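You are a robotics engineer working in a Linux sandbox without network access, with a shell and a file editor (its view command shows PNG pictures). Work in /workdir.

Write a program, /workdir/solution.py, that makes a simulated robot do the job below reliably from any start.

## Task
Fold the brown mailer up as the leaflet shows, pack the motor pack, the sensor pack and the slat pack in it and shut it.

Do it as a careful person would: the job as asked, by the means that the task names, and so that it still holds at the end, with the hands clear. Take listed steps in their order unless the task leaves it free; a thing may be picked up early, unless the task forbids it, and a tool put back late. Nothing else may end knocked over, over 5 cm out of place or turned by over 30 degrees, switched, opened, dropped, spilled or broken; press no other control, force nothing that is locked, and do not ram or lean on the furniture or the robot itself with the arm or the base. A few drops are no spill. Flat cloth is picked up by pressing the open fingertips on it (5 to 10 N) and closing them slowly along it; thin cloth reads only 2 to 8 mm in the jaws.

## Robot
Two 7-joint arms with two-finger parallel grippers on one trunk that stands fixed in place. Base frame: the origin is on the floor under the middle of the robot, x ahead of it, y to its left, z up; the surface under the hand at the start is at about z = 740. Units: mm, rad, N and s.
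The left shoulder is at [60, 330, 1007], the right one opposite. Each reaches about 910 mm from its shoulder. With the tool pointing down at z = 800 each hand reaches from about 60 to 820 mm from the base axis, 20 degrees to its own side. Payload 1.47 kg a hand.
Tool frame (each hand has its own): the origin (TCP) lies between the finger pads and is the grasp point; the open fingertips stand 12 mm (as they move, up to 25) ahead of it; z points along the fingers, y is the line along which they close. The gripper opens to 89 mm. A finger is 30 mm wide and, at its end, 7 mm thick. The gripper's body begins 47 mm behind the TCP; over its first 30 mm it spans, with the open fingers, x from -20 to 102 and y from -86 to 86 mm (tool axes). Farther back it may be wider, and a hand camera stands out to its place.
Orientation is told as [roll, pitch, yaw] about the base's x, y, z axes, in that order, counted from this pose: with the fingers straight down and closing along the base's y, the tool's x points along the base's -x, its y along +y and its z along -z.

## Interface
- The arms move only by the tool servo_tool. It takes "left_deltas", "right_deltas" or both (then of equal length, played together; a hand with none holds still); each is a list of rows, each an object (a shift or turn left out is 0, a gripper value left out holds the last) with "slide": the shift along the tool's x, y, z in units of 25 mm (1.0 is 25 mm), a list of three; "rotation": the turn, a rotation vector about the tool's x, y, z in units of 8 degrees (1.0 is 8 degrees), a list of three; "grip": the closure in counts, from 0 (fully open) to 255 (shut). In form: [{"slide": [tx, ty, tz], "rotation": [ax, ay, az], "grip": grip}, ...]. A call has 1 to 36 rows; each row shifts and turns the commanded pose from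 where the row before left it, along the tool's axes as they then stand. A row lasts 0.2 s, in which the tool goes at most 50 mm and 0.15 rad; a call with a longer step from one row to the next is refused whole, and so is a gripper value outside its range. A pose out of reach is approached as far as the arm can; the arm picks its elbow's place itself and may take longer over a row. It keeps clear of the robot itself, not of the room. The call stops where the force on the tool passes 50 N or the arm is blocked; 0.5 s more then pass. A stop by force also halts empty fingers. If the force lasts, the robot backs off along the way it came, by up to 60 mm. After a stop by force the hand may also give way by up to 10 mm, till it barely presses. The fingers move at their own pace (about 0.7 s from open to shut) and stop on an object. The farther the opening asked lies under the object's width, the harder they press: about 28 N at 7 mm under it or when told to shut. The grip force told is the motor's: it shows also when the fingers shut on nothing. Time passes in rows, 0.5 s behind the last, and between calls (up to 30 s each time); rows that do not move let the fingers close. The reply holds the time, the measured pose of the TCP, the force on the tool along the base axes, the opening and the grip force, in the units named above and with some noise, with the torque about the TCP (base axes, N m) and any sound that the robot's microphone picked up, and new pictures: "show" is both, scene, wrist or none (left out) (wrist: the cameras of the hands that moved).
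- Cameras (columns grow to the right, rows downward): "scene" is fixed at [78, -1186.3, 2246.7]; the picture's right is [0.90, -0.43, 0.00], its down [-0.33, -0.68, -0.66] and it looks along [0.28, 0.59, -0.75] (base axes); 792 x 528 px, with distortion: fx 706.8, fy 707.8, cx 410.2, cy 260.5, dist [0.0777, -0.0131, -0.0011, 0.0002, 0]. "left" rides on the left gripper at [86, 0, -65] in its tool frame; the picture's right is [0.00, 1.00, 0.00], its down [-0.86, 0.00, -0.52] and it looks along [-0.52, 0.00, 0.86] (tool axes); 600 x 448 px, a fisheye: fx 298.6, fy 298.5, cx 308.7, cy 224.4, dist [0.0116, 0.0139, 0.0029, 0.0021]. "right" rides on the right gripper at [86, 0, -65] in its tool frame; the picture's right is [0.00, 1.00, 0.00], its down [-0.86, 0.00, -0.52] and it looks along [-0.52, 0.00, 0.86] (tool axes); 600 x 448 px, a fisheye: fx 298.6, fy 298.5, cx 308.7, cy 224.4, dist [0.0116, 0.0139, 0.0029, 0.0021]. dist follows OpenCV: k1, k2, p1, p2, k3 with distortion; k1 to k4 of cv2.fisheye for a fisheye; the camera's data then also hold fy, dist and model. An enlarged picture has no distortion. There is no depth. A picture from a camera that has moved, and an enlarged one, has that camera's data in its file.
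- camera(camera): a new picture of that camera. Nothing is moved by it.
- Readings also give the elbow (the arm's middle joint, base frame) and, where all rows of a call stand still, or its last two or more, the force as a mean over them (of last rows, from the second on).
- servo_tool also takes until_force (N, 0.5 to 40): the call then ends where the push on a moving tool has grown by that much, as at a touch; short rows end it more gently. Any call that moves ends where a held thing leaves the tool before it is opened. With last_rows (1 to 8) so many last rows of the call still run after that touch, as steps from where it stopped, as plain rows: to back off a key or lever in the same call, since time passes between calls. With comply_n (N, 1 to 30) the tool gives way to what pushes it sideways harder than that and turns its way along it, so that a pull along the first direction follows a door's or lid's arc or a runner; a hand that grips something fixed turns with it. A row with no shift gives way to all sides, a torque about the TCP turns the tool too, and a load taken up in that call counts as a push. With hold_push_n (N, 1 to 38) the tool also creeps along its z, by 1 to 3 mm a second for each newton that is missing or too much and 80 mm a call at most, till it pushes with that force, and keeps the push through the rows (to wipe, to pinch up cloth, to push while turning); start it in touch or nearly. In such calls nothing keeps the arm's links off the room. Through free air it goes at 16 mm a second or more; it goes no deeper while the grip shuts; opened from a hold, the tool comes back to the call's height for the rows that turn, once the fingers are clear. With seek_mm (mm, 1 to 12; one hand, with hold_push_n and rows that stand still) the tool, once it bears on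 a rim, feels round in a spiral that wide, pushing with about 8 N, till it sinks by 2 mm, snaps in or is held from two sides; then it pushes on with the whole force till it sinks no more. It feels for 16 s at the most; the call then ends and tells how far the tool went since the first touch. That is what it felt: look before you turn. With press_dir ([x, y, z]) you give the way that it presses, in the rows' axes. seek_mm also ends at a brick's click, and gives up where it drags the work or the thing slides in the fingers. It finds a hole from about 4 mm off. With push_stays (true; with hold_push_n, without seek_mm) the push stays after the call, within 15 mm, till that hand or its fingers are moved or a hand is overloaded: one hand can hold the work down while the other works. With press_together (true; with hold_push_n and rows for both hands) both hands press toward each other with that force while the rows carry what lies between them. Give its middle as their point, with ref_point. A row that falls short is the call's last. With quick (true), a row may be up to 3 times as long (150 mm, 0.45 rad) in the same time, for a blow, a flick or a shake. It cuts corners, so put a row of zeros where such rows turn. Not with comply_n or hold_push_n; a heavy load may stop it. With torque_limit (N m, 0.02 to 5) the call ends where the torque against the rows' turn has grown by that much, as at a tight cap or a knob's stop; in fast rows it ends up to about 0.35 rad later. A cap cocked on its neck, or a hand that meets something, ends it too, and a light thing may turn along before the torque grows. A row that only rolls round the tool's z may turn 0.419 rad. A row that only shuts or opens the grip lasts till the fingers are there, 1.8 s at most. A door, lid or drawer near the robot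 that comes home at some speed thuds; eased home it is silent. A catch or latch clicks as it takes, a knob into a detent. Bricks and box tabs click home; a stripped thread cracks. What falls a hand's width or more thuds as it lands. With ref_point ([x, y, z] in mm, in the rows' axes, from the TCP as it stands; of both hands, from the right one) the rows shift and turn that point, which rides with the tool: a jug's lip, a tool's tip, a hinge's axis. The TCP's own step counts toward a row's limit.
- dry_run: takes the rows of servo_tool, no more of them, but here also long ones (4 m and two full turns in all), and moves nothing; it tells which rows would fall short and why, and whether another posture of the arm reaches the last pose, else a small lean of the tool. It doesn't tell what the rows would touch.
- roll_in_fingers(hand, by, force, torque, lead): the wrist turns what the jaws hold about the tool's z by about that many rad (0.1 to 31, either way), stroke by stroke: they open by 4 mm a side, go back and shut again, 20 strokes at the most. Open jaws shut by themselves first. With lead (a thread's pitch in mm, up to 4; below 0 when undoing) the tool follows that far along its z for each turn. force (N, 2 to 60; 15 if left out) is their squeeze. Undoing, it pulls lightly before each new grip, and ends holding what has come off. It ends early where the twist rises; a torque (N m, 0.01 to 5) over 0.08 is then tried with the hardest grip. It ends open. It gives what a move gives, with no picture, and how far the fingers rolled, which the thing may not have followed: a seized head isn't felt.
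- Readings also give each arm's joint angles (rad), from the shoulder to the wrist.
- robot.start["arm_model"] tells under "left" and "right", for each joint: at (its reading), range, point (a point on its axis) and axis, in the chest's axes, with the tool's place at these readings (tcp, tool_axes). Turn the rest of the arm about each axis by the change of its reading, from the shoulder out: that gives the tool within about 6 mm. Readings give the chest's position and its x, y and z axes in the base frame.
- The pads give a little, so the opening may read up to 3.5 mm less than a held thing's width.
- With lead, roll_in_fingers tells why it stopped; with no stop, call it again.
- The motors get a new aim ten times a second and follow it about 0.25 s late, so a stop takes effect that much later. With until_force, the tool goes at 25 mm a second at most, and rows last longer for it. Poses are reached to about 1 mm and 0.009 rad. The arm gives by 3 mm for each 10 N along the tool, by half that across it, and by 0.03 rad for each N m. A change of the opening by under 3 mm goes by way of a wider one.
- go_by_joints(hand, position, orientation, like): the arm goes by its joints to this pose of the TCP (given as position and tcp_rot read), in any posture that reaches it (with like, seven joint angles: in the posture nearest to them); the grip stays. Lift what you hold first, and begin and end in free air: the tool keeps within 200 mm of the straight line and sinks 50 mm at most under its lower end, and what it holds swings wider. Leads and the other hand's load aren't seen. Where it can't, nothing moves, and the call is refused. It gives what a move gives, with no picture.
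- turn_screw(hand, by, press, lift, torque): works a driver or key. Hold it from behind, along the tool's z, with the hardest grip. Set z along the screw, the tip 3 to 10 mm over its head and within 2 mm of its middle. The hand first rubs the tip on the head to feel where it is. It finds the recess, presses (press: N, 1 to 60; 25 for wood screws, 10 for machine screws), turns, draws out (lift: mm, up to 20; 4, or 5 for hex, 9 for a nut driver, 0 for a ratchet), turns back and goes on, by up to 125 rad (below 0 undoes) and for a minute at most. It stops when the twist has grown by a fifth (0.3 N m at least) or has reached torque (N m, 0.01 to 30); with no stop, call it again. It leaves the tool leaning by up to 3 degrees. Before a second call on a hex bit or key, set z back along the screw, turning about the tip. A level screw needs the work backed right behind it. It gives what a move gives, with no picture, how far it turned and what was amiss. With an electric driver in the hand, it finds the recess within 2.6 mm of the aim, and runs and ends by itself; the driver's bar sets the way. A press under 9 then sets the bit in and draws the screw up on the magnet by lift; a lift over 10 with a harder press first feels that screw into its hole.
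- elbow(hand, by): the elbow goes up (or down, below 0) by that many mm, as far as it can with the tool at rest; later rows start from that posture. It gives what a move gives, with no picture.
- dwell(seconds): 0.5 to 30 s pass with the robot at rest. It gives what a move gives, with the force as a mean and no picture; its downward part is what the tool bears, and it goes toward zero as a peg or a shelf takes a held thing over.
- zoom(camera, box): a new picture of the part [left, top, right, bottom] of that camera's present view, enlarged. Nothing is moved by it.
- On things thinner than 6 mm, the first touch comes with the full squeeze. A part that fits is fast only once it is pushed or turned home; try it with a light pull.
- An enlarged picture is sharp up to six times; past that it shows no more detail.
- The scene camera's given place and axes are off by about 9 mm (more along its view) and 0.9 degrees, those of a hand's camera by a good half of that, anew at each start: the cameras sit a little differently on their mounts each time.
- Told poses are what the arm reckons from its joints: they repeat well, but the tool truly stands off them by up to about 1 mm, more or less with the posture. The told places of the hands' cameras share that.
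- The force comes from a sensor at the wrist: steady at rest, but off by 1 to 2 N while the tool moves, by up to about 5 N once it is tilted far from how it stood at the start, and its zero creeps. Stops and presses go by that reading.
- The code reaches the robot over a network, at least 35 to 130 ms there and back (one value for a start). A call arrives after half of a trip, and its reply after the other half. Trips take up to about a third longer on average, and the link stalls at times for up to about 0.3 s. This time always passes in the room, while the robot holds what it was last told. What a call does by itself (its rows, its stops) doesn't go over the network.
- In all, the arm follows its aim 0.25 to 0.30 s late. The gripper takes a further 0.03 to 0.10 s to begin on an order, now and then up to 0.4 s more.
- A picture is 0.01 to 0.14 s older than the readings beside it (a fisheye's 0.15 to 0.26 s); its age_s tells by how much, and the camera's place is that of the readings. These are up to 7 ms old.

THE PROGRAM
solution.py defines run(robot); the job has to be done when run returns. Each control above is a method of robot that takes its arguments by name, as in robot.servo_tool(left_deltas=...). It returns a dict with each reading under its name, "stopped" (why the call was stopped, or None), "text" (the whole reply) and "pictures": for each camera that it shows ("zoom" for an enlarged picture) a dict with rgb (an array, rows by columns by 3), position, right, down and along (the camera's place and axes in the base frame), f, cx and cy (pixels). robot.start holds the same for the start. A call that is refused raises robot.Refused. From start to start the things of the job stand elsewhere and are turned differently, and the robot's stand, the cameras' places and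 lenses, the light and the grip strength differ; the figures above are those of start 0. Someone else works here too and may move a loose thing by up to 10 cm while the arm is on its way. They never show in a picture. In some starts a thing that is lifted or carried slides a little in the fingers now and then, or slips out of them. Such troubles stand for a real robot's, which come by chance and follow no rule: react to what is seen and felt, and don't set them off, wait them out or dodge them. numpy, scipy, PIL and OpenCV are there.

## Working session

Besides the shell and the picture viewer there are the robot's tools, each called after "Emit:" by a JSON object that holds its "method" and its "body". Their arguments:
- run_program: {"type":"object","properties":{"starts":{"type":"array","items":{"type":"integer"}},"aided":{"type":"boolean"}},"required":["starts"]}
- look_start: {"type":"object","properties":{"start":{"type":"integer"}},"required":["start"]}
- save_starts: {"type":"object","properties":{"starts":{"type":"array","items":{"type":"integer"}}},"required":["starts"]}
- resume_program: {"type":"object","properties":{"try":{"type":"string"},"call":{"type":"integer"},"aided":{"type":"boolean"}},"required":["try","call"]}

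Start 0 reads:
clock: 0.0
left_position: [494.0, 92.2, 978.7]
left_tcp_rot: [0.0, 0.0, 0.0]
left_ft_force: [0.0, 0.0, 0.0]
left_moment: [0.0, 0.0, 0.0]
left_opening: 88.8
left_grasp_force: 0.0
left_joint angles: [0.098, 0.086, 0.417, 1.915, -0.038, 1.15, -2.611]
left_elbow: [129.8, 301.9, 1295.0]
right_position: [411.7, -211.1, 1035.8]
right_tcp_rot: [0.0, 0.0, 0.0]
right_ft_force: [0.0, 0.0, 0.0]
right_moment: [0.0, 0.0, 0.0]
right_opening: 88.8
right_grasp_force: 0.0
right_joint angles: [1.388, -0.602, -0.827, 2.185, -0.436, 1.408, -2.409]
right_elbow: [72.9, -470.9, 1269.0]
chest position: [0.0, 0.1, 1007.0]
chest axes: [[1.0, 0.0004, 0.0], [-0.0004, 1.0, 0.0], [0.0, 0.0, 1.0]]
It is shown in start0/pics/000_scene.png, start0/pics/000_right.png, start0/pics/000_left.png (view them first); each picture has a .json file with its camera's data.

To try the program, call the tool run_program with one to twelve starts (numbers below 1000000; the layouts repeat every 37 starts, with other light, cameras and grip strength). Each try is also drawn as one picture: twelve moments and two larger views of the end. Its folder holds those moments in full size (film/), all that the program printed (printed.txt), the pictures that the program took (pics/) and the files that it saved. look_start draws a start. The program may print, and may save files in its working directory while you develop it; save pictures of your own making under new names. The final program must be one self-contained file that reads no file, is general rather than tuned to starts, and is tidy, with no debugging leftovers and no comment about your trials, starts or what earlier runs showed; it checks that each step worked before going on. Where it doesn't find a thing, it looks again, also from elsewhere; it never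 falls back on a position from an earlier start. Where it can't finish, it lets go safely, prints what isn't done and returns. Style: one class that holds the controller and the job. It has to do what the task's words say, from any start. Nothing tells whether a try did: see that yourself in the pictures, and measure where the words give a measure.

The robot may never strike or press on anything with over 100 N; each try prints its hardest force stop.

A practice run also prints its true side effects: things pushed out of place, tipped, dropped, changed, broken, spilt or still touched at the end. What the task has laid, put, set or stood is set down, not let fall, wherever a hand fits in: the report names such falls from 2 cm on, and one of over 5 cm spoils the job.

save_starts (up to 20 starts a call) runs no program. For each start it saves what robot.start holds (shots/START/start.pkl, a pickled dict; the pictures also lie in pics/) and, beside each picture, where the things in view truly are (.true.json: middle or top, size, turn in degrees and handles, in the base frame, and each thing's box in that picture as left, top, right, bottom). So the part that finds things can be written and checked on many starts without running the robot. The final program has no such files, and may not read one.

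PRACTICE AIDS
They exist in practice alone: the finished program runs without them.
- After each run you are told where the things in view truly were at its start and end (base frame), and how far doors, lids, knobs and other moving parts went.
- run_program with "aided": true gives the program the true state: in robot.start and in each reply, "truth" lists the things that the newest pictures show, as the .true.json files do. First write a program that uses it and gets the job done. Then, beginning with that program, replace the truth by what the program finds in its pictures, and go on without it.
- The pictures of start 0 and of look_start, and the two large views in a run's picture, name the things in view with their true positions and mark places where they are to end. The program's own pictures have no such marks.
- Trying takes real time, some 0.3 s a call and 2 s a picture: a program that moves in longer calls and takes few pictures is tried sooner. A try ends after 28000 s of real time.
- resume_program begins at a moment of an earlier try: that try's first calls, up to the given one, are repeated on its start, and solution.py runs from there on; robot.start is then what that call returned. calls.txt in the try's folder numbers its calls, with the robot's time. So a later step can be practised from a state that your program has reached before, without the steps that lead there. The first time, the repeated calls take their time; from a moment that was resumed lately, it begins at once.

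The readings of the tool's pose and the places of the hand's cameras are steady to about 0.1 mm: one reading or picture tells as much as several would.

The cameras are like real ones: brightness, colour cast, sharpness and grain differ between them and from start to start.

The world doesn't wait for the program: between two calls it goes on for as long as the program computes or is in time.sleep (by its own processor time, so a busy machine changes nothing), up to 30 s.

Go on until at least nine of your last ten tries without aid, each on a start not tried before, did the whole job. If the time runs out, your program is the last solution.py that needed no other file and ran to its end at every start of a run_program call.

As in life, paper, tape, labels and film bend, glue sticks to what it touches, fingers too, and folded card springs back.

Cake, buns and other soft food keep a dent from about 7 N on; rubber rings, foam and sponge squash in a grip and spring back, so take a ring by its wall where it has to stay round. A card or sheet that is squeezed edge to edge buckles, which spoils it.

```bash
cd /workdir && ls -laR . | head -50 && cat start0/pics/*.json; nproc; free -g
```

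```text
.:
total 16
drwxr-xr-x  4 agent agent 4096 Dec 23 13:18 .
drwxr-xr-x 22 root  root  4096 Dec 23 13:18 ..
drwxr-xr-x  2 agent agent 4096 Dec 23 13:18 pics
drwxr-xr-x  3 agent agent 4096 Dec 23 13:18 start0

./pics:
total 8
drwxr-xr-x 2 agent agent 4096 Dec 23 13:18 .
drwxr-xr-x 4 agent agent 4096 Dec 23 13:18 ..

./start0:
total 12
drwxr-xr-x 3 agent agent 4096 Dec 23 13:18 .
drwxr-xr-x 4 agent agent 4096 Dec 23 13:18 ..
drwxr-xr-x 2 agent agent 4096 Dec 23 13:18 pics

./start0/pics:
total 1484
drwxr-xr-x 2 agent agent   4096 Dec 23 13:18 .
drwxr-xr-x 3 agent agent   4096 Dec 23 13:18 ..
-rw-r--r-- 1 agent agent    269 Jan  1  1970 000_left.json
-rw-r--r-- 1 agent agent 405413 Jan  1  1970 000_left.png
-rw-r--r-- 1 agent agent    270 Jan  1  1970 000_right.json
-rw-r--r-- 1 agent agent 396651 Jan  1  1970 000_right.png
-rw-r--r-- 1 agent agent    275 Jan  1  1970 000_scene.json
-rw-r--r-- 1 agent agent 695457 Jan  1  1970 000_scene.png
{"position": [407.3, 91.2, 1042.8], "right": [-0.0006, 1.0, -0.0013], "down": [0.8559, 0.0012, 0.5171], "along": [0.5171, -0.0009, -0.8559], "f": 298.6, "cx": 308.7, "cy": 224.4, "fy": 298.5, "dist": [0.0116, 0.0139, 0.0029, 0.0021], "model": "fisheye", "age_s": 0.221}{"position": [326.3, -213.0, 1100.1], "right": [-0.0003, 1.0, -0.0024], "down": [0.8554, 0.0014, 0.5179], "along": [0.5179, -0.002, -0.8554], "f": 298.6, "cx": 308.7, "cy": 224.4, "fy": 298.5, "dist": [0.0116, 0.0139, 0.0029, 0.0021], "model": "fisheye", "age_s": 0.231}{"position": [78.0, -1186.3, 2246.7], "right": [0.901, -0.4339, 0.0], "down": [-0.3274, -0.6797, -0.6563], "along": [0.2848, 0.5913, -0.7545], "f": 706.8, "cx": 410.2, "cy": 260.5, "fy": 707.8, "dist": [0.0777, -0.0131, -0.0011, 0.0002, 0], "model": "radial", "age_s": 0.125}2
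               total        used        free      shared  buff/cache   available
Mem:               3           0           3           0           0           3
Swap:              0           0           0
```

View /workdir/start0/pics/000_scene.png

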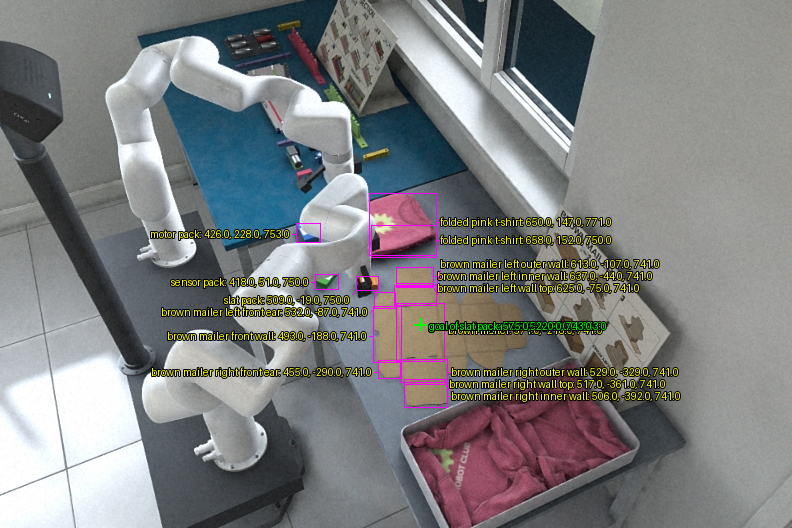

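View /workdir/start0/pics/000_right.png

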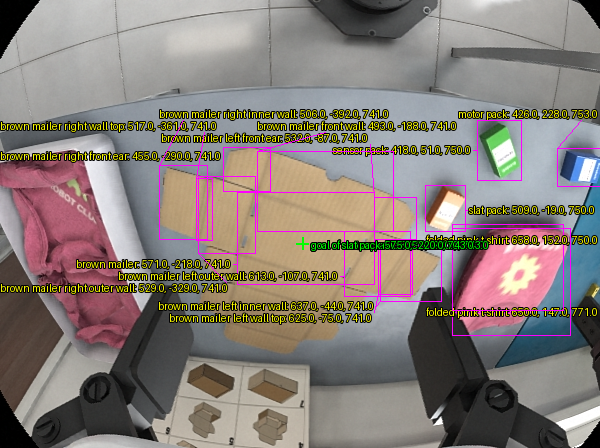

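View /workdir/start0/pics/000_left.png

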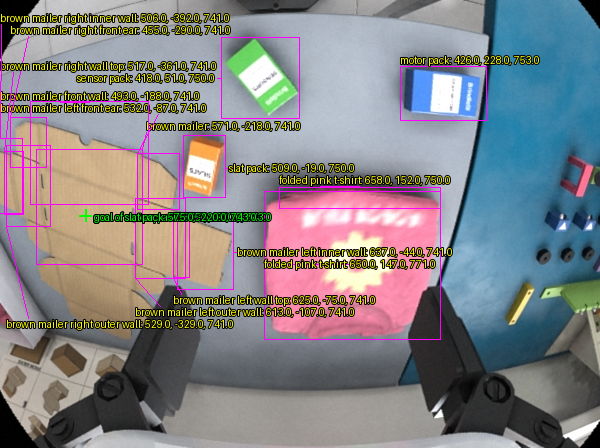

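Emit:
{"method": "save_starts", "body": {"starts": [0,1,2,3,4,5,6,7,8,9,10,11,12,13,14,15,16,17,18,19]}}

```text
shots/0: start.pkl, pics/000_scene.true.json, pics/000_right.true.json, pics/000_left.true.json
shots/1: start.pkl, pics/000_scene.true.json, pics/000_right.true.json, pics/000_left.true.json
shots/2: start.pkl, pics/000_scene.true.json, pics/000_right.true.json, pics/000_left.true.json
shots/3: start.pkl, pics/000_scene.true.json, pics/000_right.true.json, pics/000_left.true.json
shots/4: start.pkl, pics/000_scene.true.json, pics/000_right.true.json, pics/000_left.true.json
shots/5: start.pkl, pics/000_scene.true.json, pics/000_right.true.json, pics/000_left.true.json
shots/6: start.pkl, pics/000_scene.true.json, pics/000_right.true.json, pics/000_left.true.json
shots/7: start.pkl, pics/000_scene.true.json, pics/000_right.true.json, pics/000_left.true.json
shots/8: start.pkl, pics/000_scene.true.json, pics/000_right.true.json, pics/000_left.true.json
shots/9: start.pkl, pics/000_scene.true.json, pics/000_right.true.json, pics/000_left.true.json
shots/10: start.pkl, pics/000_scene.true.json, pics/000_right.true.json, pics/000_left.true.json
shots/11: start.pkl, pics/000_scene.true.json, pics/000_right.true.json, pics/000_left.true.json
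shots/12: start.pkl, pics/000_scene.true.json, pics/000_right.true.json, pics/000_left.true.json
shots/13: start.pkl, pics/000_scene.true.json, pics/000_right.true.json, pics/000_left.true.json
shots/14: start.pkl, pics/000_scene.true.json, pics/000_right.true.json, pics/000_left.true.json
shots/15: start.pkl, pics/000_scene.true.json, pics/000_right.true.json, pics/000_left.true.json
shots/16: start.pkl, pics/000_scene.true.json, pics/000_right.true.json, pics/000_left.true.json
shots/17: start.pkl, pics/000_scene.true.json, pics/000_right.true.json, pics/000_left.true.json
shots/18: start.pkl, pics/000_scene.true.json, pics/000_right.true.json, pics/000_left.true.json
shots/19: start.pkl, pics/000_scene.true.json, pics/000_right.true.json, pics/000_left.true.json
```

Emit:
{"method": "save_starts", "body": {"starts": [20,21,22,23,24,25,26,27,28,29,30,31,32,33,34,35,36]}}

```text
shots/20: start.pkl, pics/000_scene.true.json, pics/000_right.true.json, pics/000_left.true.json
shots/21: start.pkl, pics/000_scene.true.json, pics/000_right.true.json, pics/000_left.true.json
shots/22: start.pkl, pics/000_scene.true.json, pics/000_right.true.json, pics/000_left.true.json
shots/23: start.pkl, pics/000_scene.true.json, pics/000_right.true.json, pics/000_left.true.json
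shots/24: start.pkl, pics/000_scene.true.json, pics/000_right.true.json, pics/000_left.true.json
shots/25: start.pkl, pics/000_scene.true.json, pics/000_right.true.json, pics/000_left.true.json
shots/26: start.pkl, pics/000_scene.true.json, pics/000_right.true.json, pics/000_left.true.json
shots/27: start.pkl, pics/000_scene.true.json, pics/000_right.true.json, pics/000_left.true.json
shots/28: start.pkl, pics/000_scene.true.json, pics/000_right.true.json, pics/000_left.true.json
shots/29: start.pkl, pics/000_scene.true.json, pics/000_right.true.json, pics/000_left.true.json
shots/30: start.pkl, pics/000_scene.true.json, pics/000_right.true.json, pics/000_left.true.json
shots/31: start.pkl, pics/000_scene.true.json, pics/000_right.true.json, pics/000_left.true.json
shots/32: start.pkl, pics/000_scene.true.json, pics/000_right.true.json, pics/000_left.true.json
shots/33: start.pkl, pics/000_scene.true.json, pics/000_right.true.json, pics/000_left.true.json
shots/34: start.pkl, pics/000_scene.true.json, pics/000_right.true.json, pics/000_left.true.json
shots/35: start.pkl, pics/000_scene.true.json, pics/000_right.true.json, pics/000_left.true.json
shots/36: start.pkl, pics/000_scene.true.json, pics/000_right.true.json, pics/000_left.true.json
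```

```bash
cd /workdir && ls shots/0 shots/0/pics && cat shots/0/pics/000_scene.true.json; python3 -c "
import pickle
d=pickle.load(open('shots/0/start.pkl','rb'))
for k,v in d.items():
    if k=='pictures':
        for c,p in v.items(): print(c,{a:(b.shape if hasattr(b,'shape') and a=='rgb' else b) for a,b in p.items()})
    else: print(k,v)
"; python3 -V; pip list 2>/dev/null
```

```text
shots/0:
pics
start.pkl

shots/0/pics:
000_left.json
000_left.png
000_left.true.json
000_right.json
000_right.png
000_right.true.json
000_scene.json
000_scene.png
000_scene.true.json
{"time_s": 0.0, "things": [{"name": "brown mailer", "centre": [571.0, -218.0, 741.0], "size": [176.0, 108.0, 3.0], "yaw": -111.0, "tilt": 0, "foot_top_z": [740.0, 743.0], "box": [396, 303, 444, 361]}, {"name": "motor pack", "centre": [426.0, 228.0, 753.0], "size": [42.0, 72.0, 26.0], "yaw": 2.0, "tilt": 0, "foot_top_z": [740.0, 766.0], "box": [296, 223, 320, 242]}, {"name": "brown mailer inside", "top": [575.0, -220.0, 743.0], "size": [132.0, 81.0], "yaw": -111.0}, {"name": "sensor pack", "centre": [418.0, 51.0, 750.0], "size": [36.0, 66.0, 20.0], "yaw": -53.0, "tilt": 0, "foot_top_z": [740.0, 760.0], "box": [315, 274, 338, 289]}, {"name": "slat pack", "centre": [509.0, -19.0, 750.0], "size": [32.0, 56.0, 20.0], "yaw": -109.0, "tilt": 0, "foot_top_z": [740.0, 760.0], "box": [356, 276, 378, 290]}, {"name": "folded pink t-shirt", "centre": [650.0, 147.0, 771.0], "size": [215.0, 244.0, 21.0], "yaw": -89.0, "tilt": 0, "foot_top_z": [761.0, 781.0], "box": [369, 193, 436, 255]}, {"name": "folded pink t-shirt", "centre": [658.0, 152.0, 750.0], "size": [215.0, 244.0, 21.0], "yaw": -91.0, "tilt": 0, "foot_top_z": [738.0, 762.0], "box": [371, 225, 436, 257]}, {"name": "brown mailer left front ear", "centre": [532.0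, -87.0, 741.0], "handles": [[542.0, -71.0, 741.0]], "moves": "turns", "axis": [0.94, -0.35, 0.0], "pivot": [522.0, -109.0, 741.0], "now": -0.0, "shut_open": [90.0, 0.0], "box": [374, 292, 395, 308]}, {"name": "brown mailer front wall", "centre": [493.0, -188.0, 741.0], "moves": "turns", "axis": [0.35, 0.94, 0.0], "pivot": [521.0, -199.0, 741.0], "now": 0.0, "shut_open": [90.0, 0.0], "box": [373, 306, 401, 362]}, {"name": "brown mailer right front ear", "centre": [455.0, -290.0, 741.0], "handles": [[452.0, -309.0, 741.0]], "moves": "turns", "axis": [-0.94, 0.35, 0.0], "pivot": [462.0, -267.0, 741.0], "now": -0.0, "shut_open": [90.0, 0.0], "box": [378, 360, 401, 378]}, {"name": "brown mailer left inner wall", "centre": [637.0, -44.0, 741.0], "handles": [[645.0, -23.0, 741.0]], "moves": "turns", "axis": [0.94, -0.35, 0.0], "pivot": [626.0, -72.0, 741.0], "now": 0.0, "shut_open": [90.0, 0.0], "box": [396, 267, 433, 286]}, {"name": "brown mailer left wall top", "centre": [625.0, -75.0, 741.0], "moves": "turns", "axis": [0.94, -0.35, 0.0], "pivot": [624.0, -78.0, 741.0], "now": 0.0, "shut_open": [90.0, 0.0], "box": [396, 283, 433, 287]}, {"name": "brown mailer left outer wall", "centre": [613.0, -107.0, 741.0], "moves": "turns", "axis": [0.94, -0.35, 0.0], "pivot": [603.0, -136.0, 741.0], "now": -0.0, "shut_open": [90.0, 0.0], "box": [394, 285, 436, 305]}, {"name": "brown mailer right outer wall", "centre": [529.0, -329.0, 741.0], "moves": "turns", "axis": [-0.94, 0.35, 0.0], "pivot": [540.0, -301.0, 741.0], "now": -0.0, "shut_open": [90.0, 0.0], "box": [400, 359, 447, 382]}, {"name": "brown mailer right wall top", "centre": [517.0, -361.0, 741.0], "moves": "turns", "axis": [-0.94, 0.35, 0.0], "pivot": [519.0, -358.0, 741.0], "now": 0.0, "shut_open": [90.0, 0.0], "box": [404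, 379, 445, 384]}, {"name": "brown mailer right inner wall", "centre": [506.0, -392.0, 741.0], "handles": [[498.0, -413.0, 741.0]], "moves": "turns", "axis": [-0.94, 0.35, 0.0], "pivot": [516.0, -364.0, 741.0], "now": 0.0, "shut_open": [90.0, 0.0], "box": [404, 382, 447, 407]}]}stopped None
text clock: 0.0
left_position: [494.0, 92.2, 978.7]
left_tcp_rot: [0.0, 0.0, 0.0]
left_ft_force: [0.0, 0.0, 0.0]
left_moment: [0.0, 0.0, 0.0]
left_opening: 88.8
left_grasp_force: 0.0
left_joint angles: [0.098, 0.086, 0.417, 1.915, -0.038, 1.15, -2.611]
left_elbow: [129.8, 301.9, 1295.0]
right_position: [411.7, -211.1, 1035.8]
right_tcp_rot: [0.0, 0.0, 0.0]
right_ft_force: [0.0, 0.0, 0.0]
right_moment: [0.0, 0.0, 0.0]
right_opening: 88.8
right_grasp_force: 0.0
right_joint angles: [1.388, -0.602, -0.827, 2.185, -0.436, 1.408, -2.409]
right_elbow: [72.9, -470.9, 1269.0]
chest position: [0.0, 0.1, 1007.0]
chest axes: [[1.0, 0.0004, 0.0], [-0.0004, 1.0, 0.0], [0.0, 0.0, 1.0]]
clock 0.0
left_position [494.0, 92.2, 978.7]
left_tcp_rot [0.0, 0.0, 0.0]
left_ft_force [0.0, 0.0, 0.0]
left_moment [0.0, 0.0, 0.0]
left_opening 88.8
left_grasp_force 0.0
left_joint angles [0.098, 0.086, 0.417, 1.915, -0.038, 1.15, -2.611]
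left_elbow [129.8, 301.9, 1295.0]
right_position [411.7, -211.1, 1035.8]
right_tcp_rot [0.0, 0.0, 0.0]
right_ft_force [0.0, 0.0, 0.0]
right_moment [0.0, 0.0, 0.0]
right_opening 88.8
right_grasp_force 0.0
right_joint angles [1.388, -0.602, -0.827, 2.185, -0.436, 1.408, -2.409]
right_elbow [72.9, -470.9, 1269.0]
chest position [0.0, 0.1, 1007.0]
chest axes [[1.0, 0.0004, 0.0], [-0.0004, 1.0, 0.0], [0.0, 0.0, 1.0]]
scene {'position': array([   78. , -1186.3,  2246.7]), 'right': array([ 0.901 , -0.4339,  0.    ]), 'down': array([-0.3274, -0.6797, -0.6563]), 'along': array([ 0.2848,  0.5913, -0.7545]), 'f': 706.8, 'cx': 410.2, 'cy': 260.5, 'fy': 707.8, 'dist': array([ 0.0777, -0.0131, -0.0011,  0.0002,  0.    ]), 'model': 'radial', 'age_s': 0.125, 'rgb': (528, 792, 3)}
right {'position': array([ 326.3, -213. , 1100.1]), 'right': array([-3.0e-04,  1.0e+00, -2.4e-03]), 'down': array([0.8554, 0.0014, 0.5179]), 'along': array([ 0.5179, -0.002 , -0.8554]), 'f': 298.6, 'cx': 308.7, 'cy': 224.4, 'fy': 298.5, 'dist': array([0.0116, 0.0139, 0.0029, 0.0021]), 'model': 'fisheye', 'age_s': 0.231, 'rgb': (448, 600, 3)}
left {'position': array([ 407.3,   91.2, 1042.8]), 'right': array([-6.0e-04,  1.0e+00, -1.3e-03]), 'down': array([0.8559, 0.0012, 0.5171]), 'along': array([ 0.5171, -0.0009, -0.8559]), 'f': 298.6, 'cx': 308.7, 'cy': 224.4, 'fy': 298.5, 'dist': array([0.0116, 0.0139, 0.0029, 0.0021]), 'model': 'fisheye', 'age_s': 0.221, 'rgb': (448, 600, 3)}
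arm_model {'left': {'at': [0.09809, 0.08465, 0.41766, 1.91515, -0.03752, 1.14965, -2.61154], 'range': [[-3.05433, 3.05433], [-2.02458, 2.05949], [-3.05433, 3.05433], [-0.05236, 3.15905], [-3.05433, 3.05433], [-1.65806, 3.10669], [-3.05433, 3.05433]], 'point': [[60.0, 330.0, 0.0], [60.0, 330.0, 0.0], [84.7, 327.6, 292.0], [130.2, 301.7, 287.9], [428.7, 130.3, 218.4], [428.7, 130.3, 218.4], [494.2, 91.9, 121.4]], 'axis': [[0.0, 0.0, -1.0], [0.0979, 0.9952, 0.0], [-0.0842, 0.0083, -0.9964], [0.4916, 0.8701, -0.0343], [-0.7874, 0.461, 0.4092], [0.5053, 0.863, 0.0], [0.0004, -0.0002, 1.0]], 'slides': [False, False, False, False, False, False, False], 'tcp': [494.2, 91.9, -28.4], 'tool_axes': [[-1.0, -0.0003, 0.0004], [-0.0003, 1.0, 0.0002], [-0.0004, 0.0002, -1.0]]}, 'right': {'at': [1.38823, -0.60179, -0.82746, 2.18428, -0.43703, 1.40883, -2.40925], 'range': [[-3.05433, 3.05433], [-2.02458, 2.05949], [-3.05433, 3.05433], [-0.05236, 3.15905], [-3.05433, 3.05433], [-1.65806, 3.10669], [-3.05433, 3.05433]], 'point': [[60.0, -330.0, 0.0], [60.0, -330.0, 0.0], [29.9, -493.1, 241.5], [73.2, -471.3, 261.6], [354.9, -262.1, 275.7], [354.9, -262.1, 275.7], [411.5, -211.4, 178.7]], 'axis': [[0.0, 0.0, 1.0], [-0.9834, 0.1815, 0.0], [-0.1028, -0.5567, 0.8243], [-0.5553, 0.7196, 0.4168], [0.7339, 0.6598, -0.1613], [-0.6687, 0.7436, -0.0009], [0.0006, -0.0007, -1.0]], 'slides': [False, False, False, False, False, False, False], 'tcp': [411.5, -211.5, 28.9], 'tool_axes': [[-1.0, -0.0001, -0.0006], [-0.0001, 1.0, -0.0007], [0.0006, -0.0007, -1.0]]}}
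Python 3.13.15
```

```bash
cd /workdir && cat > summ.py <<'E'
import json,pickle,glob
for s in range(37):
    th={}
    for c in ['scene','left','right']:
        for t in json.load(open(f'shots/{s}/pics/000_{c}.true.json'))['things']:
            th.setdefault(t['name'],t)
    d=pickle.load(open(f'shots/{s}/start.pkl','rb'))
    m=th['brown mailer']
    print(s,m['centre'],m['size'],m['yaw'],[ (th[n]['centre'],th[n]['size'],th[n]['yaw']) if n in th else None for n in ['motor pack','sensor pack','slat pack']])
    print('    ',[(n,t.get('centre')) for n,t in th.items() if 'mailer' not in n and 'pack' not in n], d['left_position'],d['right_position'],d['pictures']['scene']['position'])
E
python3 summ.py; python3 - <<'E'
from PIL import Image
for k in range(0,36,12):
    W=Image.new('RGB',(528*4,352*3))
    for i in range(12):
        W.paste(Image.open(f'/workdir/shots/{k+i}/pics/000_scene.png').resize((528,352)),(528*(i%4),352*(i//4)))
    W.save(f'/workdir/pics/m{k}.png')
E
```

```text
0 [571.0, -218.0, 741.0] [176.0, 108.0, 3.0] -111.0 [([426.0, 228.0, 753.0], [42.0, 72.0, 26.0], 2.0), ([418.0, 51.0, 750.0], [36.0, 66.0, 20.0], -53.0), ([509.0, -19.0, 750.0], [32.0, 56.0, 20.0], -109.0)]
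     [('folded pink t-shirt', [650.0, 147.0, 771.0])] [494.0, 92.2, 978.7] [411.7, -211.1, 1035.8] [   78.  -1186.3  2246.7]
1 [561.0, -71.0, 741.0] [176.0, 108.0, 3.0] -60.0 [([426.0, 152.0, 753.0], [42.0, 72.0, 26.0], -71.0), ([464.0, 261.0, 750.0], [36.0, 66.0, 20.0], 106.0), ([423.0, 347.0, 750.0], [32.0, 56.0, 20.0], 142.0)]
     [] [369.5, 277.8, 1081.1] [447.5, -118.9, 1037.9] [ -52.3 -973.  2299.3]
2 [526.0, -191.0, 741.0] [176.0, 108.0, 3.0] -127.0 [([430.0, 22.0, 753.0], [42.0, 72.0, 26.0], -92.0), ([456.0, 92.0, 750.0], [36.0, 66.0, 20.0], 115.0), ([468.0, 241.0, 750.0], [32.0, 56.0, 20.0], 149.0)]
     [('folded pink t-shirt', [650.0, 147.0, 771.0])] [444.1, 129.9, 1028.9] [414.2, -205.5, 1082.3] [ 381.7 -817.3 1657.9]
3 [611.0, -179.0, 741.0] [176.0, 108.0, 3.0] -92.0 [([401.0, -6.0, 753.0], [42.0, 72.0, 26.0], -37.0), ([469.0, 112.0, 750.0], [36.0, 66.0, 20.0], 92.0), ([464.0, 214.0, 750.0], [32.0, 56.0, 20.0], -31.0)]
     [('folded pink t-shirt', [650.0, 147.0, 771.0])] [447.4, 115.5, 986.9] [414.0, -206.4, 1023.3] [  49.4 -890.4 1426.3]
4 [569.0, -215.0, 741.0] [176.0, 108.0, 3.0] -98.0 [([478.0, 10.0, 753.0], [42.0, 72.0, 26.0], -25.0), ([473.0, 101.0, 750.0], [36.0, 66.0, 20.0], -108.0), ([447.0, 179.0, 750.0], [32.0, 56.0, 20.0], 18.0)]
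     [] [378.2, 100.3, 1064.3] [395.1, -241.1, 1077.5] [ 472.5 -979.3 1522.6]
5 [568.0, -222.0, 741.0] [176.0, 108.0, 3.0] -99.0 [([453.0, 45.0, 753.0], [42.0, 72.0, 26.0], -81.0), ([462.0, 132.0, 750.0], [36.0, 66.0, 20.0], -42.0), ([397.0, 283.0, 750.0], [32.0, 56.0, 20.0], -160.0)]
     [] [373.0, 119.0, 1070.4] [551.3, -314.9, 1023.9] [  477.6 -1011.1  1447.5]
6 [555.0, -222.0, 741.0] [176.0, 108.0, 3.0] -92.0 [([424.0, -75.0, 753.0], [42.0, 72.0, 26.0], 1.0), ([447.0, 29.0, 750.0], [36.0, 66.0, 20.0], 167.0), ([445.0, 134.0, 750.0], [32.0, 56.0, 20.0], 167.0)]
     [('folded pink t-shirt', [650.0, 97.0, 771.0])] [383.8, 77.9, 1053.5] [385.6, -255.7, 1063.6] [ 171.  -860.5 1601.6]
7 [587.0, -270.0, 741.0] [176.0, 108.0, 3.0] -127.0 [([463.0, -58.0, 753.0], [42.0, 72.0, 26.0], 173.0), ([489.0, 185.0, 750.0], [36.0, 66.0, 20.0], -152.0), ([494.0, 98.0, 750.0], [32.0, 56.0, 20.0], -165.0)]
     [] [388.2, 47.5, 1082.1] [505.7, -359.7, 978.6] [ -57.5 1164.1 1829.3]
8 [477.0, -238.0, 741.0] [176.0, 108.0, 3.0] -52.0 [([462.0, 42.0, 753.0], [42.0, 72.0, 26.0], 157.0), ([449.0, 142.0, 750.0], [36.0, 66.0, 20.0], 134.0), ([400.0, 228.0, 750.0], [32.0, 56.0, 20.0], 100.0)]
     [('folded pink t-shirt', [650.0, 147.0, 771.0])] [441.6, 139.5, 1035.9] [403.3, -226.6, 1032.5] [  290.7 -1178.1  1790.1]
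9 [588.0, -286.0, 741.0] [176.0, 108.0, 3.0] 39.0 [([423.0, -5.0, 753.0], [42.0, 72.0, 26.0], 72.0), ([446.0, 230.0, 750.0], [36.0, 66.0, 20.0], 171.0), ([451.0, 156.0, 750.0], [32.0, 56.0, 20.0], -92.0)]
     [('folded pink t-shirt', [650.0, 147.0, 771.0])] [454.6, 88.5, 1039.4] [470.0, -311.4, 1045.7] [   91.5 -1281.   2196.1]
10 [597.0, -196.0, 741.0] [176.0, 108.0, 3.0] -104.0 [([412.0, 16.0, 753.0], [42.0, 72.0, 26.0], -76.0), ([456.0, 141.0, 750.0], [36.0, 66.0, 20.0], -74.0), ([416.0, 219.0, 750.0], [32.0, 56.0, 20.0], -34.0)]
     [] [381.4, 90.0, 1082.6] [428.7, -174.7, 1019.0] [ 121.6 -911.3 1431.8]
11 [455.0, -309.0, 741.0] [176.0, 108.0, 3.0] -89.0 [([446.0, 11.0, 753.0], [42.0, 72.0, 26.0], 76.0), ([437.0, 92.0, 750.0], [36.0, 66.0, 20.0], -101.0), ([414.0, 184.0, 750.0], [32.0, 56.0, 20.0], 5.0)]
     [('folded pink t-shirt', [650.0, 97.0, 771.0])] [461.3, 31.9, 1010.5] [412.3, -270.7, 1081.6] [  109.5 -1165.   1764.6]
12 [590.0, -333.0, 741.0] [176.0, 108.0, 3.0] -105.0 [([455.0, 160.0, 753.0], [42.0, 72.0, 26.0], -135.0), ([412.0, 78.0, 750.0], [36.0, 66.0, 20.0], 90.0), ([428.0, -192.0, 750.0], [32.0, 56.0, 20.0], 130.0)]
     [('folded pink t-shirt', [650.0, 47.0, 771.0])] [500.7, 17.3, 1067.5] [450.2, -377.1, 1029.9] [ -81.5 -882.5 1416. ]
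13 [548.0, -173.0, 741.0] [176.0, 108.0, 3.0] -137.0 [([511.0, 101.0, 753.0], [42.0, 72.0, 26.0], -31.0), ([454.0, 194.0, 750.0], [36.0, 66.0, 20.0], -70.0), ([505.0, 272.0, 750.0], [32.0, 56.0, 20.0], 16.0)]
     [('folded pink t-shirt', [700.0, 197.0, 771.0])] [491.0, 210.7, 997.1] [579.9, -299.9, 1009.1] [ 249.3  384.7 1700.5]
14 [564.0, -198.0, 741.0] [176.0, 108.0, 3.0] -74.0 [([388.0, -15.0, 753.0], [42.0, 72.0, 26.0], 167.0), ([459.0, 83.0, 750.0], [36.0, 66.0, 20.0], -68.0), ([468.0, 205.0, 750.0], [32.0, 56.0, 20.0], -132.0)]
     [('folded pink t-shirt', [650.0, 147.0, 771.0])] [449.3, 113.1, 1014.9] [383.1, -260.2, 1081.6] [ 313.5 -802.9 1598.1]
15 [535.0, -283.0, 741.0] [176.0, 108.0, 3.0] -70.0 [([447.0, -32.0, 753.0], [42.0, 72.0, 26.0], 124.0), ([416.0, 86.0, 750.0], [36.0, 66.0, 20.0], 69.0), ([432.0, 198.0, 750.0], [32.0, 56.0, 20.0], -150.0)]
     [] [388.9, 44.9, 1081.8] [412.7, -338.7, 1050.7] [-140.5 -983.9 1812.9]
16 [605.0, -276.0, 741.0] [176.0, 108.0, 3.0] -69.0 [([443.0, 75.0, 753.0], [42.0, 72.0, 26.0], 161.0), ([423.0, -122.0, 750.0], [36.0, 66.0, 20.0], 170.0), ([402.0, 177.0, 750.0], [32.0, 56.0, 20.0], 75.0)]
     [('folded pink t-shirt', [650.0, 47.0, 771.0])] [459.2, 56.1, 1019.1] [466.5, -312.3, 985.1] [ 350.5 -984.5 1583.7]
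17 [599.0, -153.0, 741.0] [176.0, 108.0, 3.0] 116.0 [([436.0, 80.0, 753.0], [42.0, 72.0, 26.0], 79.0), ([413.0, 160.0, 750.0], [36.0, 66.0, 20.0], -64.0), ([397.0, 237.0, 750.0], [32.0, 56.0, 20.0], -53.0)]
     [('folded pink t-shirt', [650.0, 147.0, 771.0])] [435.0, 157.2, 1030.6] [412.9, -209.0, 1034.6] [  273.3 -1194.8  1790.6]
18 [630.0, -251.0, 741.0] [176.0, 108.0, 3.0] -110.0 [([487.0, -51.0, 753.0], [42.0, 72.0, 26.0], 102.0), ([499.0, 224.0, 750.0], [36.0, 66.0, 20.0], 31.0), ([476.0, 96.0, 750.0], [32.0, 56.0, 20.0], -24.0)]
     [('folded pink t-shirt', [700.0, 97.0, 771.0]), ('motor clamp', [550.0, 405.0, 758.0]), ('end sensor', [620.0, 406.0, 754.0])] [434.5, 158.3, 1035.2] [410.0, -214.3, 1061.2] [  285.4 -1031.   1432.4]
19 [555.0, -132.0, 741.0] [176.0, 108.0, 3.0] -173.0 [([401.0, 18.0, 753.0], [42.0, 72.0, 26.0], -12.0), ([433.0, 181.0, 750.0], [36.0, 66.0, 20.0], -65.0), ([426.0, 269.0, 750.0], [32.0, 56.0, 20.0], 130.0)]
     [('folded pink t-shirt', [650.0, 197.0, 771.0])] [416.4, 201.6, 1027.6] [444.4, -128.6, 1051.2] [ 352.7 -860.9 1555.8]
20 [615.0, -107.0, 741.0] [176.0, 108.0, 3.0] -150.0 [([505.0, 57.0, 753.0], [42.0, 72.0, 26.0], 129.0), ([500.0, 143.0, 750.0], [36.0, 66.0, 20.0], -103.0), ([454.0, 218.0, 750.0], [32.0, 56.0, 20.0], -134.0)]
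     [('folded pink t-shirt', [700.0, 147.0, 771.0]), ('motor clamp', [550.0, 455.0, 758.0])] [420.9, 192.6, 1020.7] [434.1, -160.5, 1012.7] [ 185.7 -857.5 1528.6]
21 [594.0, -233.0, 741.0] [176.0, 108.0, 3.0] -39.0 [([477.0, 23.0, 753.0], [42.0, 72.0, 26.0], -107.0), ([508.0, 103.0, 750.0], [36.0, 66.0, 20.0], -90.0), ([429.0, 164.0, 750.0], [32.0, 56.0, 20.0], 177.0)]
     [('folded pink t-shirt', [700.0, 147.0, 771.0])] [447.5, 118.5, 1017.5] [420.0, -195.8, 1061.5] [ 520.7 -884.6 1656.4]
22 [577.0, -309.0, 741.0] [176.0, 108.0, 3.0] -150.0 [([457.0, -79.0, 753.0], [42.0, 72.0, 26.0], -26.0), ([382.0, -79.0, 750.0], [36.0, 66.0, 20.0], -4.0), ([415.0, 83.0, 750.0], [32.0, 56.0, 20.0], -121.0)]
     [('folded pink t-shirt', [650.0, 47.0, 771.0]), ('pink t-shirt', [513.0, -713.0, 760.0])] [460.5, 48.7, 1013.3] [453.1, -478.7, 1036.1] [-108.4 -905.4 1392.9]
23 [486.0, -220.0, 741.0] [176.0, 108.0, 3.0] -120.0 [([451.0, 96.0, 753.0], [42.0, 72.0, 26.0], -64.0), ([466.0, 183.0, 750.0], [36.0, 66.0, 20.0], -133.0), ([440.0, 250.0, 750.0], [32.0, 56.0, 20.0], -89.0)]
     [('folded pink t-shirt', [650.0, 147.0, 771.0])] [445.5, 125.2, 1007.2] [457.6, -207.3, 1009.2] [ 245.5 -877.9 1533.4]
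24 [639.0, -279.0, 741.0] [176.0, 108.0, 3.0] 126.0 [([481.0, -15.0, 753.0], [42.0, 72.0, 26.0], -56.0), ([477.0, 66.0, 750.0], [36.0, 66.0, 20.0], -88.0), ([459.0, 217.0, 750.0], [32.0, 56.0, 20.0], 34.0)]
     [('folded pink t-shirt', [700.0, 97.0, 771.0])] [448.1, 117.3, 1042.2] [383.5, -257.9, 1058.6] [ 402.4 -795.  1721.2]
25 [515.0, -118.0, 741.0] [176.0, 108.0, 3.0] -100.0 [([461.0, 123.0, 753.0], [42.0, 72.0, 26.0], -174.0), ([507.0, 234.0, 750.0], [36.0, 66.0, 20.0], -107.0), ([463.0, 322.0, 750.0], [32.0, 56.0, 20.0], 62.0)]
     [] [438.0, 241.0, 1041.7] [442.8, -134.8, 1000.0] [ 127.9 -753.4 1495.3]
26 [592.0, -246.0, 741.0] [176.0, 108.0, 3.0] -61.0 [([539.0, 68.0, 753.0], [42.0, 72.0, 26.0], -51.0), ([508.0, 157.0, 750.0], [36.0, 66.0, 20.0], -82.0), ([543.0, 229.0, 750.0], [32.0, 56.0, 20.0], -42.0)]
     [('folded pink t-shirt', [750.0, 147.0, 771.0])] [448.9, 112.3, 1031.3] [409.3, -216.0, 1063.1] [ 189.2 -859.7 1377.4]
27 [514.0, -211.0, 741.0] [176.0, 108.0, 3.0] -80.0 [([456.0, 79.0, 753.0], [42.0, 72.0, 26.0], -74.0), ([450.0, 143.0, 750.0], [36.0, 66.0, 20.0], -90.0), ([448.0, 211.0, 750.0], [32.0, 56.0, 20.0], -20.0)]
     [('folded pink t-shirt', [650.0, 147.0, 771.0])] [442.2, 136.9, 983.1] [425.8, -181.4, 1003.1] [  502.2 -1036.4  1389.3]
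28 [608.0, -97.0, 741.0] [176.0, 108.0, 3.0] 76.0 [([452.0, 167.0, 753.0], [42.0, 72.0, 26.0], -77.0), ([462.0, 261.0, 750.0], [36.0, 66.0, 20.0], -6.0), ([434.0, 355.0, 750.0], [32.0, 56.0, 20.0], -115.0)]
     [] [408.9, 216.1, 1082.0] [454.9, -81.7, 1008.1] [ 218.1 -717.4 1592.2]
29 [508.0, -91.0, 741.0] [176.0, 108.0, 3.0] -120.0 [([450.0, 154.0, 753.0], [42.0, 72.0, 26.0], 146.0), ([422.0, 275.0, 750.0], [36.0, 66.0, 20.0], -6.0), ([399.0, 54.0, 750.0], [32.0, 56.0, 20.0], 72.0)]
     [('folded pink t-shirt', [650.0, 247.0, 771.0])] [468.2, 257.8, 985.6] [380.2, -94.8, 1073.7] [  16.1 -762.9 1471.1]
30 [592.0, -175.0, 741.0] [176.0, 108.0, 3.0] -63.0 [([422.0, 71.0, 753.0], [42.0, 72.0, 26.0], 76.0), ([401.0, -47.0, 750.0], [36.0, 66.0, 20.0], -45.0), ([421.0, 179.0, 750.0], [32.0, 56.0, 20.0], -167.0)]
     [('folded pink t-shirt', [650.0, 147.0, 771.0])] [444.5, 129.4, 985.5] [507.9, -233.8, 976.8] [ 121.7  225.  1716. ]
31 [544.0, -112.0, 741.0] [176.0, 108.0, 3.0] -92.0 [([556.0, 264.0, 753.0], [42.0, 72.0, 26.0], -161.0), ([478.0, 60.0, 750.0], [36.0, 66.0, 20.0], 175.0), ([524.0, 177.0, 750.0], [32.0, 56.0, 20.0], -113.0)]
     [] [415.8, 204.4, 1081.2] [431.7, -168.0, 1041.9] [  387.6 -1194.3  1754.3]
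32 [526.0, -247.0, 741.0] [176.0, 108.0, 3.0] -114.0 [([452.0, -14.0, 753.0], [42.0, 72.0, 26.0], 164.0), ([395.0, -124.0, 750.0], [36.0, 66.0, 20.0], 174.0), ([429.0, 74.0, 750.0], [32.0, 56.0, 20.0], 76.0)]
     [('folded pink t-shirt', [650.0, 97.0, 771.0])] [462.5, 17.1, 1066.0] [441.4, -364.6, 990.7] [  293.5 -1068.8  1925.3]
33 [497.0, -179.0, 741.0] [176.0, 108.0, 3.0] -116.0 [([416.0, 23.0, 753.0], [42.0, 72.0, 26.0], 0.0), ([426.0, 121.0, 750.0], [36.0, 66.0, 20.0], -103.0), ([420.0, 212.0, 750.0], [32.0, 56.0, 20.0], 64.0)]
     [('folded pink t-shirt', [650.0, 147.0, 771.0]), ('end sensor', [570.0, 456.0, 754.0]), ('motor clamp', [500.0, 455.0, 758.0]), ('black thumb nut', [640.0, 465.0, 747.0])] [566.6, 248.1, 1002.4] [428.8, -174.7, 1057.3] [ -66.8  440.8 1448.6]
34 [564.0, -197.0, 741.0] [176.0, 108.0, 3.0] -120.0 [([434.0, 78.0, 753.0], [42.0, 72.0, 26.0], 93.0), ([429.0, -39.0, 750.0], [36.0, 66.0, 20.0], -125.0), ([446.0, 181.0, 750.0], [32.0, 56.0, 20.0], -82.0)]
     [('folded pink t-shirt', [650.0, 147.0, 771.0])] [441.4, 139.1, 989.4] [476.8, -277.9, 1007.7] [ 259.3 -936.8 1442.8]
35 [561.0, -185.0, 741.0] [176.0, 108.0, 3.0] -141.0 [([448.0, 25.0, 753.0], [42.0, 72.0, 26.0], 15.0), ([446.0, 212.0, 750.0], [36.0, 66.0, 20.0], 126.0), ([456.0, 120.0, 750.0], [32.0, 56.0, 20.0], 81.0)]
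     [] [376.4, 107.9, 1067.3] [447.9, -236.8, 1064.9] [ 353.2 -821.7 1600.4]
36 [566.0, -161.0, 741.0] [176.0, 108.0, 3.0] -122.0 [([449.0, 157.0, 753.0], [42.0, 72.0, 26.0], 3.0), ([397.0, 267.0, 750.0], [36.0, 66.0, 20.0], 6.0), ([416.0, 44.0, 750.0], [32.0, 56.0, 20.0], 55.0)]
     [('folded pink t-shirt', [650.0, 147.0, 771.0])] [429.4, 172.7, 1031.5] [435.3, -159.2, 1068.0] [ 219.5 -745.1 1680. ]
```

View /workdir/pics/m0.png

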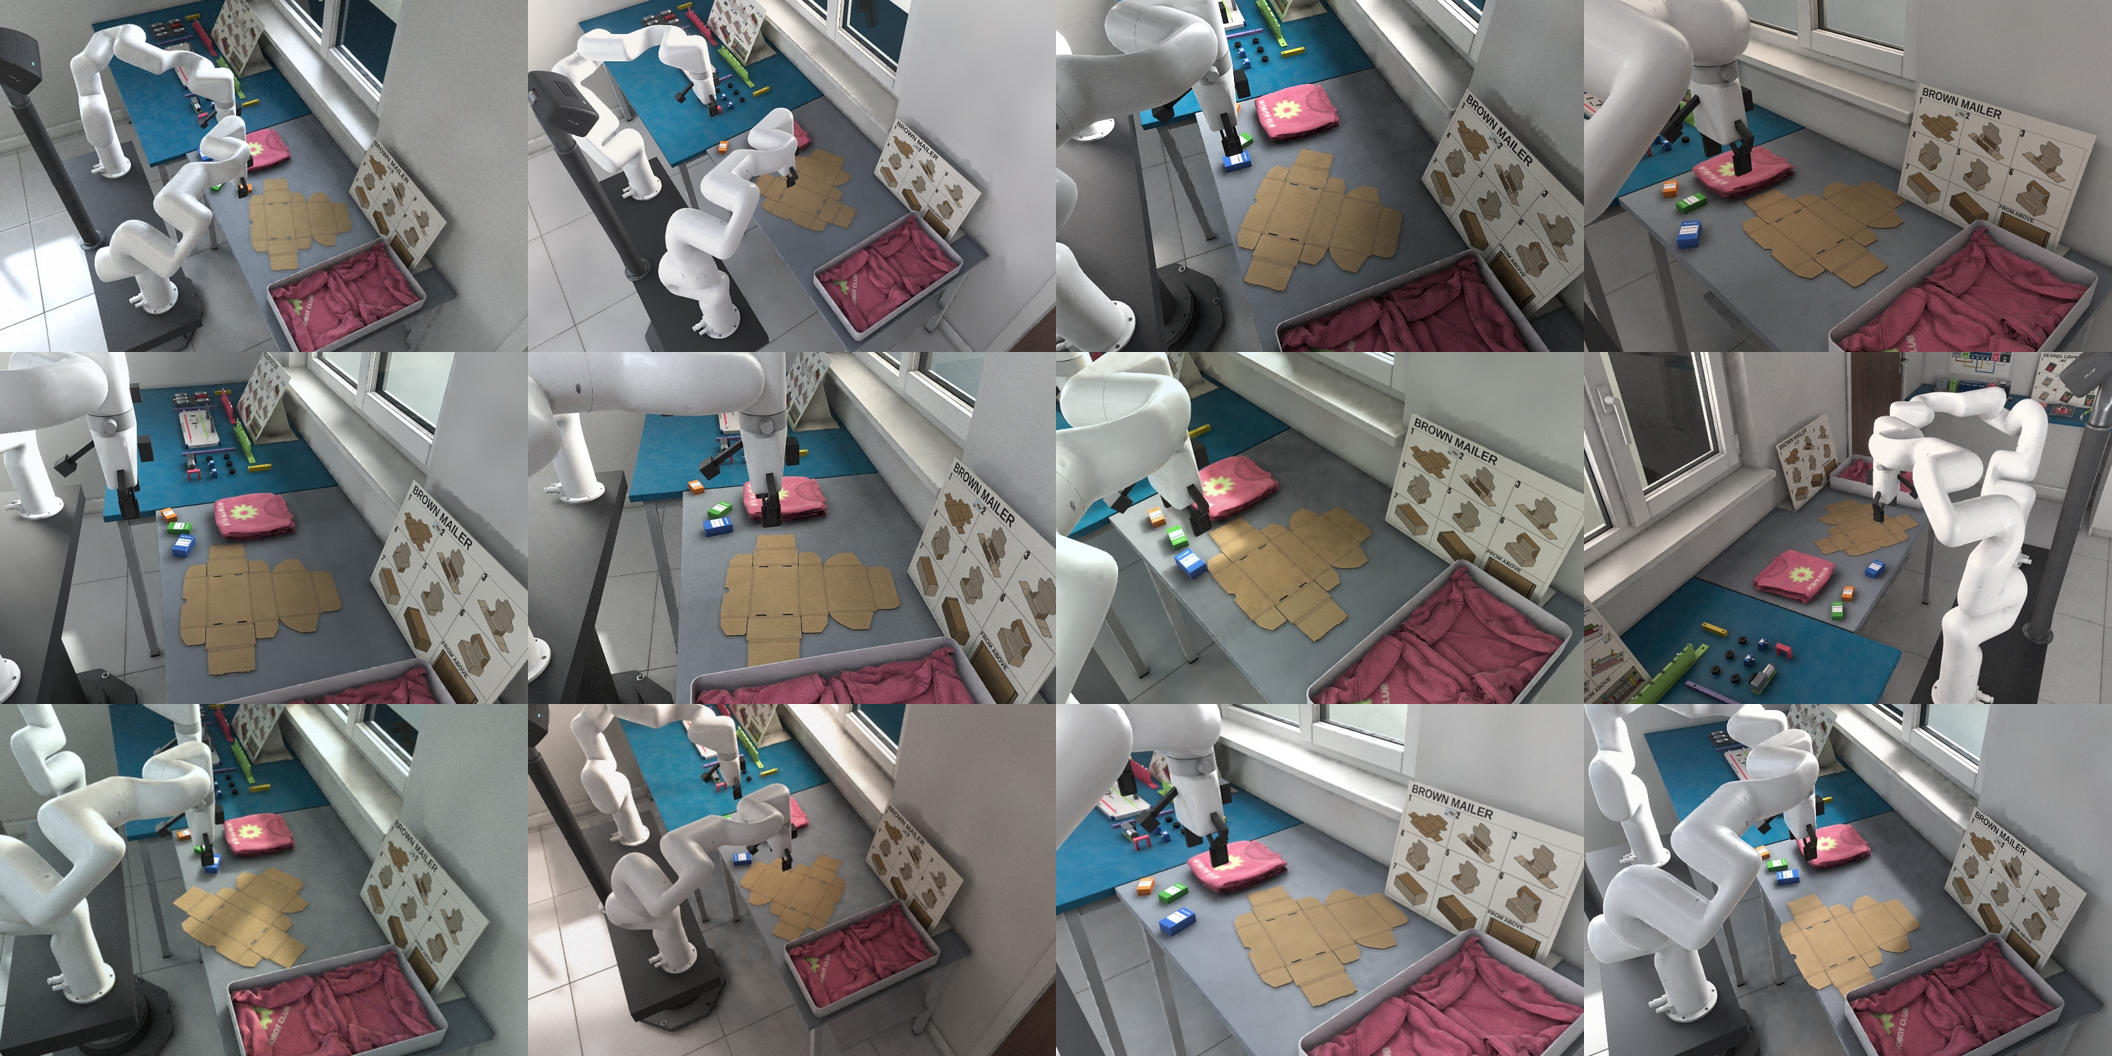

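```bash
cd /workdir && cat > solution.py <<'E'
def run(robot):
    r=robot.zoom(camera='scene', box=[470,110,790,390])
    print(r['text'])
    for b in ([490,150,600,260],[570,160,680,270],[640,180,750,290],[470,210,580,320],[550,230,660,340],[620,250,730,360]):
        r=robot.zoom(camera='scene', box=b)
    print(r['pictures']['zoom']['rgb'].shape)
    print(robot.start.get('truth'))
    print([a for a in dir(robot) if not a.startswith('_')])
E
python3 - <<'E'
import json
th={}
for s in [3]:
  for c in ['scene','left','right']:
    for t in json.load(open(f'/workdir/shots/{s}/pics/000_{c}.true.json'))['things']:
        th.setdefault(t['name'],t)
for t in th.values(): print(t)
names=set()
for s in range(37):
  for c in ['scene','left','right']:
    for t in json.load(open(f'/workdir/shots/{s}/pics/000_{c}.true.json'))['things']: names.add(t['name'])
print(names)
E
```

```text
{'name': 'brown mailer', 'centre': [611.0, -179.0, 741.0], 'size': [176.0, 108.0, 3.0], 'yaw': -92.0, 'tilt': 0, 'foot_top_z': [740.0, 743.0], 'box': [277, 310, 399, 389]}
{'name': 'motor pack', 'centre': [401.0, -6.0, 753.0], 'size': [42.0, 72.0, 26.0], 'yaw': -37.0, 'tilt': 0, 'foot_top_z': [740.0, 766.0], 'box': [139, 330, 177, 374]}
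{'name': 'brown mailer inside', 'top': [615.0, -179.0, 743.0], 'size': [132.0, 81.0], 'yaw': -92.0}
{'name': 'sensor pack', 'centre': [469.0, 112.0, 750.0], 'size': [36.0, 66.0, 20.0], 'yaw': 92.0, 'tilt': 0, 'foot_top_z': [740.0, 760.0], 'box': [137, 289, 185, 322]}
{'name': 'slat pack', 'centre': [464.0, 214.0, 750.0], 'size': [32.0, 56.0, 20.0], 'yaw': -31.0, 'tilt': 0, 'foot_top_z': [740.0, 760.0], 'box': [118, 270, 141, 298]}
{'name': 'folded pink t-shirt', 'centre': [650.0, 147.0, 771.0], 'size': [215.0, 244.0, 21.0], 'yaw': -89.0, 'tilt': 0, 'foot_top_z': [761.0, 781.0], 'box': [162, 218, 315, 290]}
{'name': 'brown mailer front wall', 'centre': [527.0, -176.0, 741.0], 'moves': 'turns', 'axis': [0.04, 1.0, 0.0], 'pivot': [557.0, -177.0, 741.0], 'now': 0.0, 'shut_open': [90.0, 0.0], 'box': [244, 337, 343, 408]}
{'name': 'brown mailer right front ear', 'centre': [523.0, -284.0, 741.0], 'handles': [[526.0, -303.0, 741.0]], 'moves': 'turns', 'axis': [-1.0, 0.04, 0.0], 'pivot': [522.0, -260.0, 741.0], 'now': -0.0, 'shut_open': [90.0, 0.0], 'box': [311, 388, 361, 420]}
{'name': 'brown mailer left front ear', 'centre': [532.0, -67.0, 741.0], 'handles': [[537.0, -49.0, 741.0]], 'moves': 'turns', 'axis': [1.0, -0.04, 0.0], 'pivot': [529.0, -91.0, 741.0], 'now': -0.0, 'shut_open': [90.0, 0.0], 'box': [238, 324, 277, 352]}
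{'name': 'brown mailer left inner wall', 'centre': [619.0, 7.0, 741.0], 'handles': [[619.0, 29.0, 741.0]], 'moves': 'turns', 'axis': [1.0, -0.04, 0.0], 'pivot': [617.0, -23.0, 741.0], 'now': 0.0, 'shut_open': [90.0, 0.0], 'box': [239, 283, 305, 318]}
{'name': 'brown mailer left wall top', 'centre': [617.0, -27.0, 741.0], 'moves': 'turns', 'axis': [1.0, -0.04, 0.0], 'pivot': [617.0, -30.0, 741.0], 'now': 0.0, 'shut_open': [90.0, 0.0], 'box': [255, 295, 307, 319]}
{'name': 'brown mailer left outer wall', 'centre': [616.0, -60.0, 741.0], 'moves': 'turns', 'axis': [1.0, -0.04, 0.0], 'pivot': [614.0, -91.0, 741.0], 'now': -0.0, 'shut_open': [90.0, 0.0], 'box': [255, 296, 330, 336]}
{'name': 'brown mailer right outer wall', 'centre': [606.0, -298.0, 741.0], 'moves': 'turns', 'axis': [-1.0, 0.04, 0.0], 'pivot': [607.0, -267.0, 741.0], 'now': -0.0, 'shut_open': [90.0, 0.0], 'box': [345, 357, 427, 410]}
{'name': 'brown mailer right wall top', 'centre': [604.0, -332.0, 741.0], 'moves': 'turns', 'axis': [-1.0, 0.04, 0.0], 'pivot': [604.0, -328.0, 741.0], 'now': 0.0, 'shut_open': [90.0, 0.0], 'box': [373, 377, 428, 411]}
{'name': 'brown mailer right inner wall', 'centre': [603.0, -365.0, 741.0], 'handles': [[602.0, -387.0, 741.0]], 'moves': 'turns', 'axis': [-1.0, 0.04, 0.0], 'pivot': [604.0, -335.0, 741.0], 'now': 0.0, 'shut_open': [90.0, 0.0], 'box': [376, 379, 455, 433]}
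{'brown mailer inside', 'brown mailer right front ear', 'pink t-shirt', 'brown mailer left inner wall', 'motor pack', 'brown mailer left front ear', 'brown mailer left lid wing', 'brown mailer right lid wing', 'brown mailer right inner wall', 'brown mailer left outer wall', 'folded pink t-shirt', 'brown mailer right back ear', 'brown mailer left wall top', 'black thumb nut', 'brown mailer right wall top', 'brown mailer lid', 'brown mailer right outer wall', 'brown mailer left back ear', 'brown mailer tuck flap', 'brown mailer front wall', 'motor clamp', 'sensor pack', 'brown mailer', 'end sensor', 'brown mailer back wall', 'slat pack'}
```

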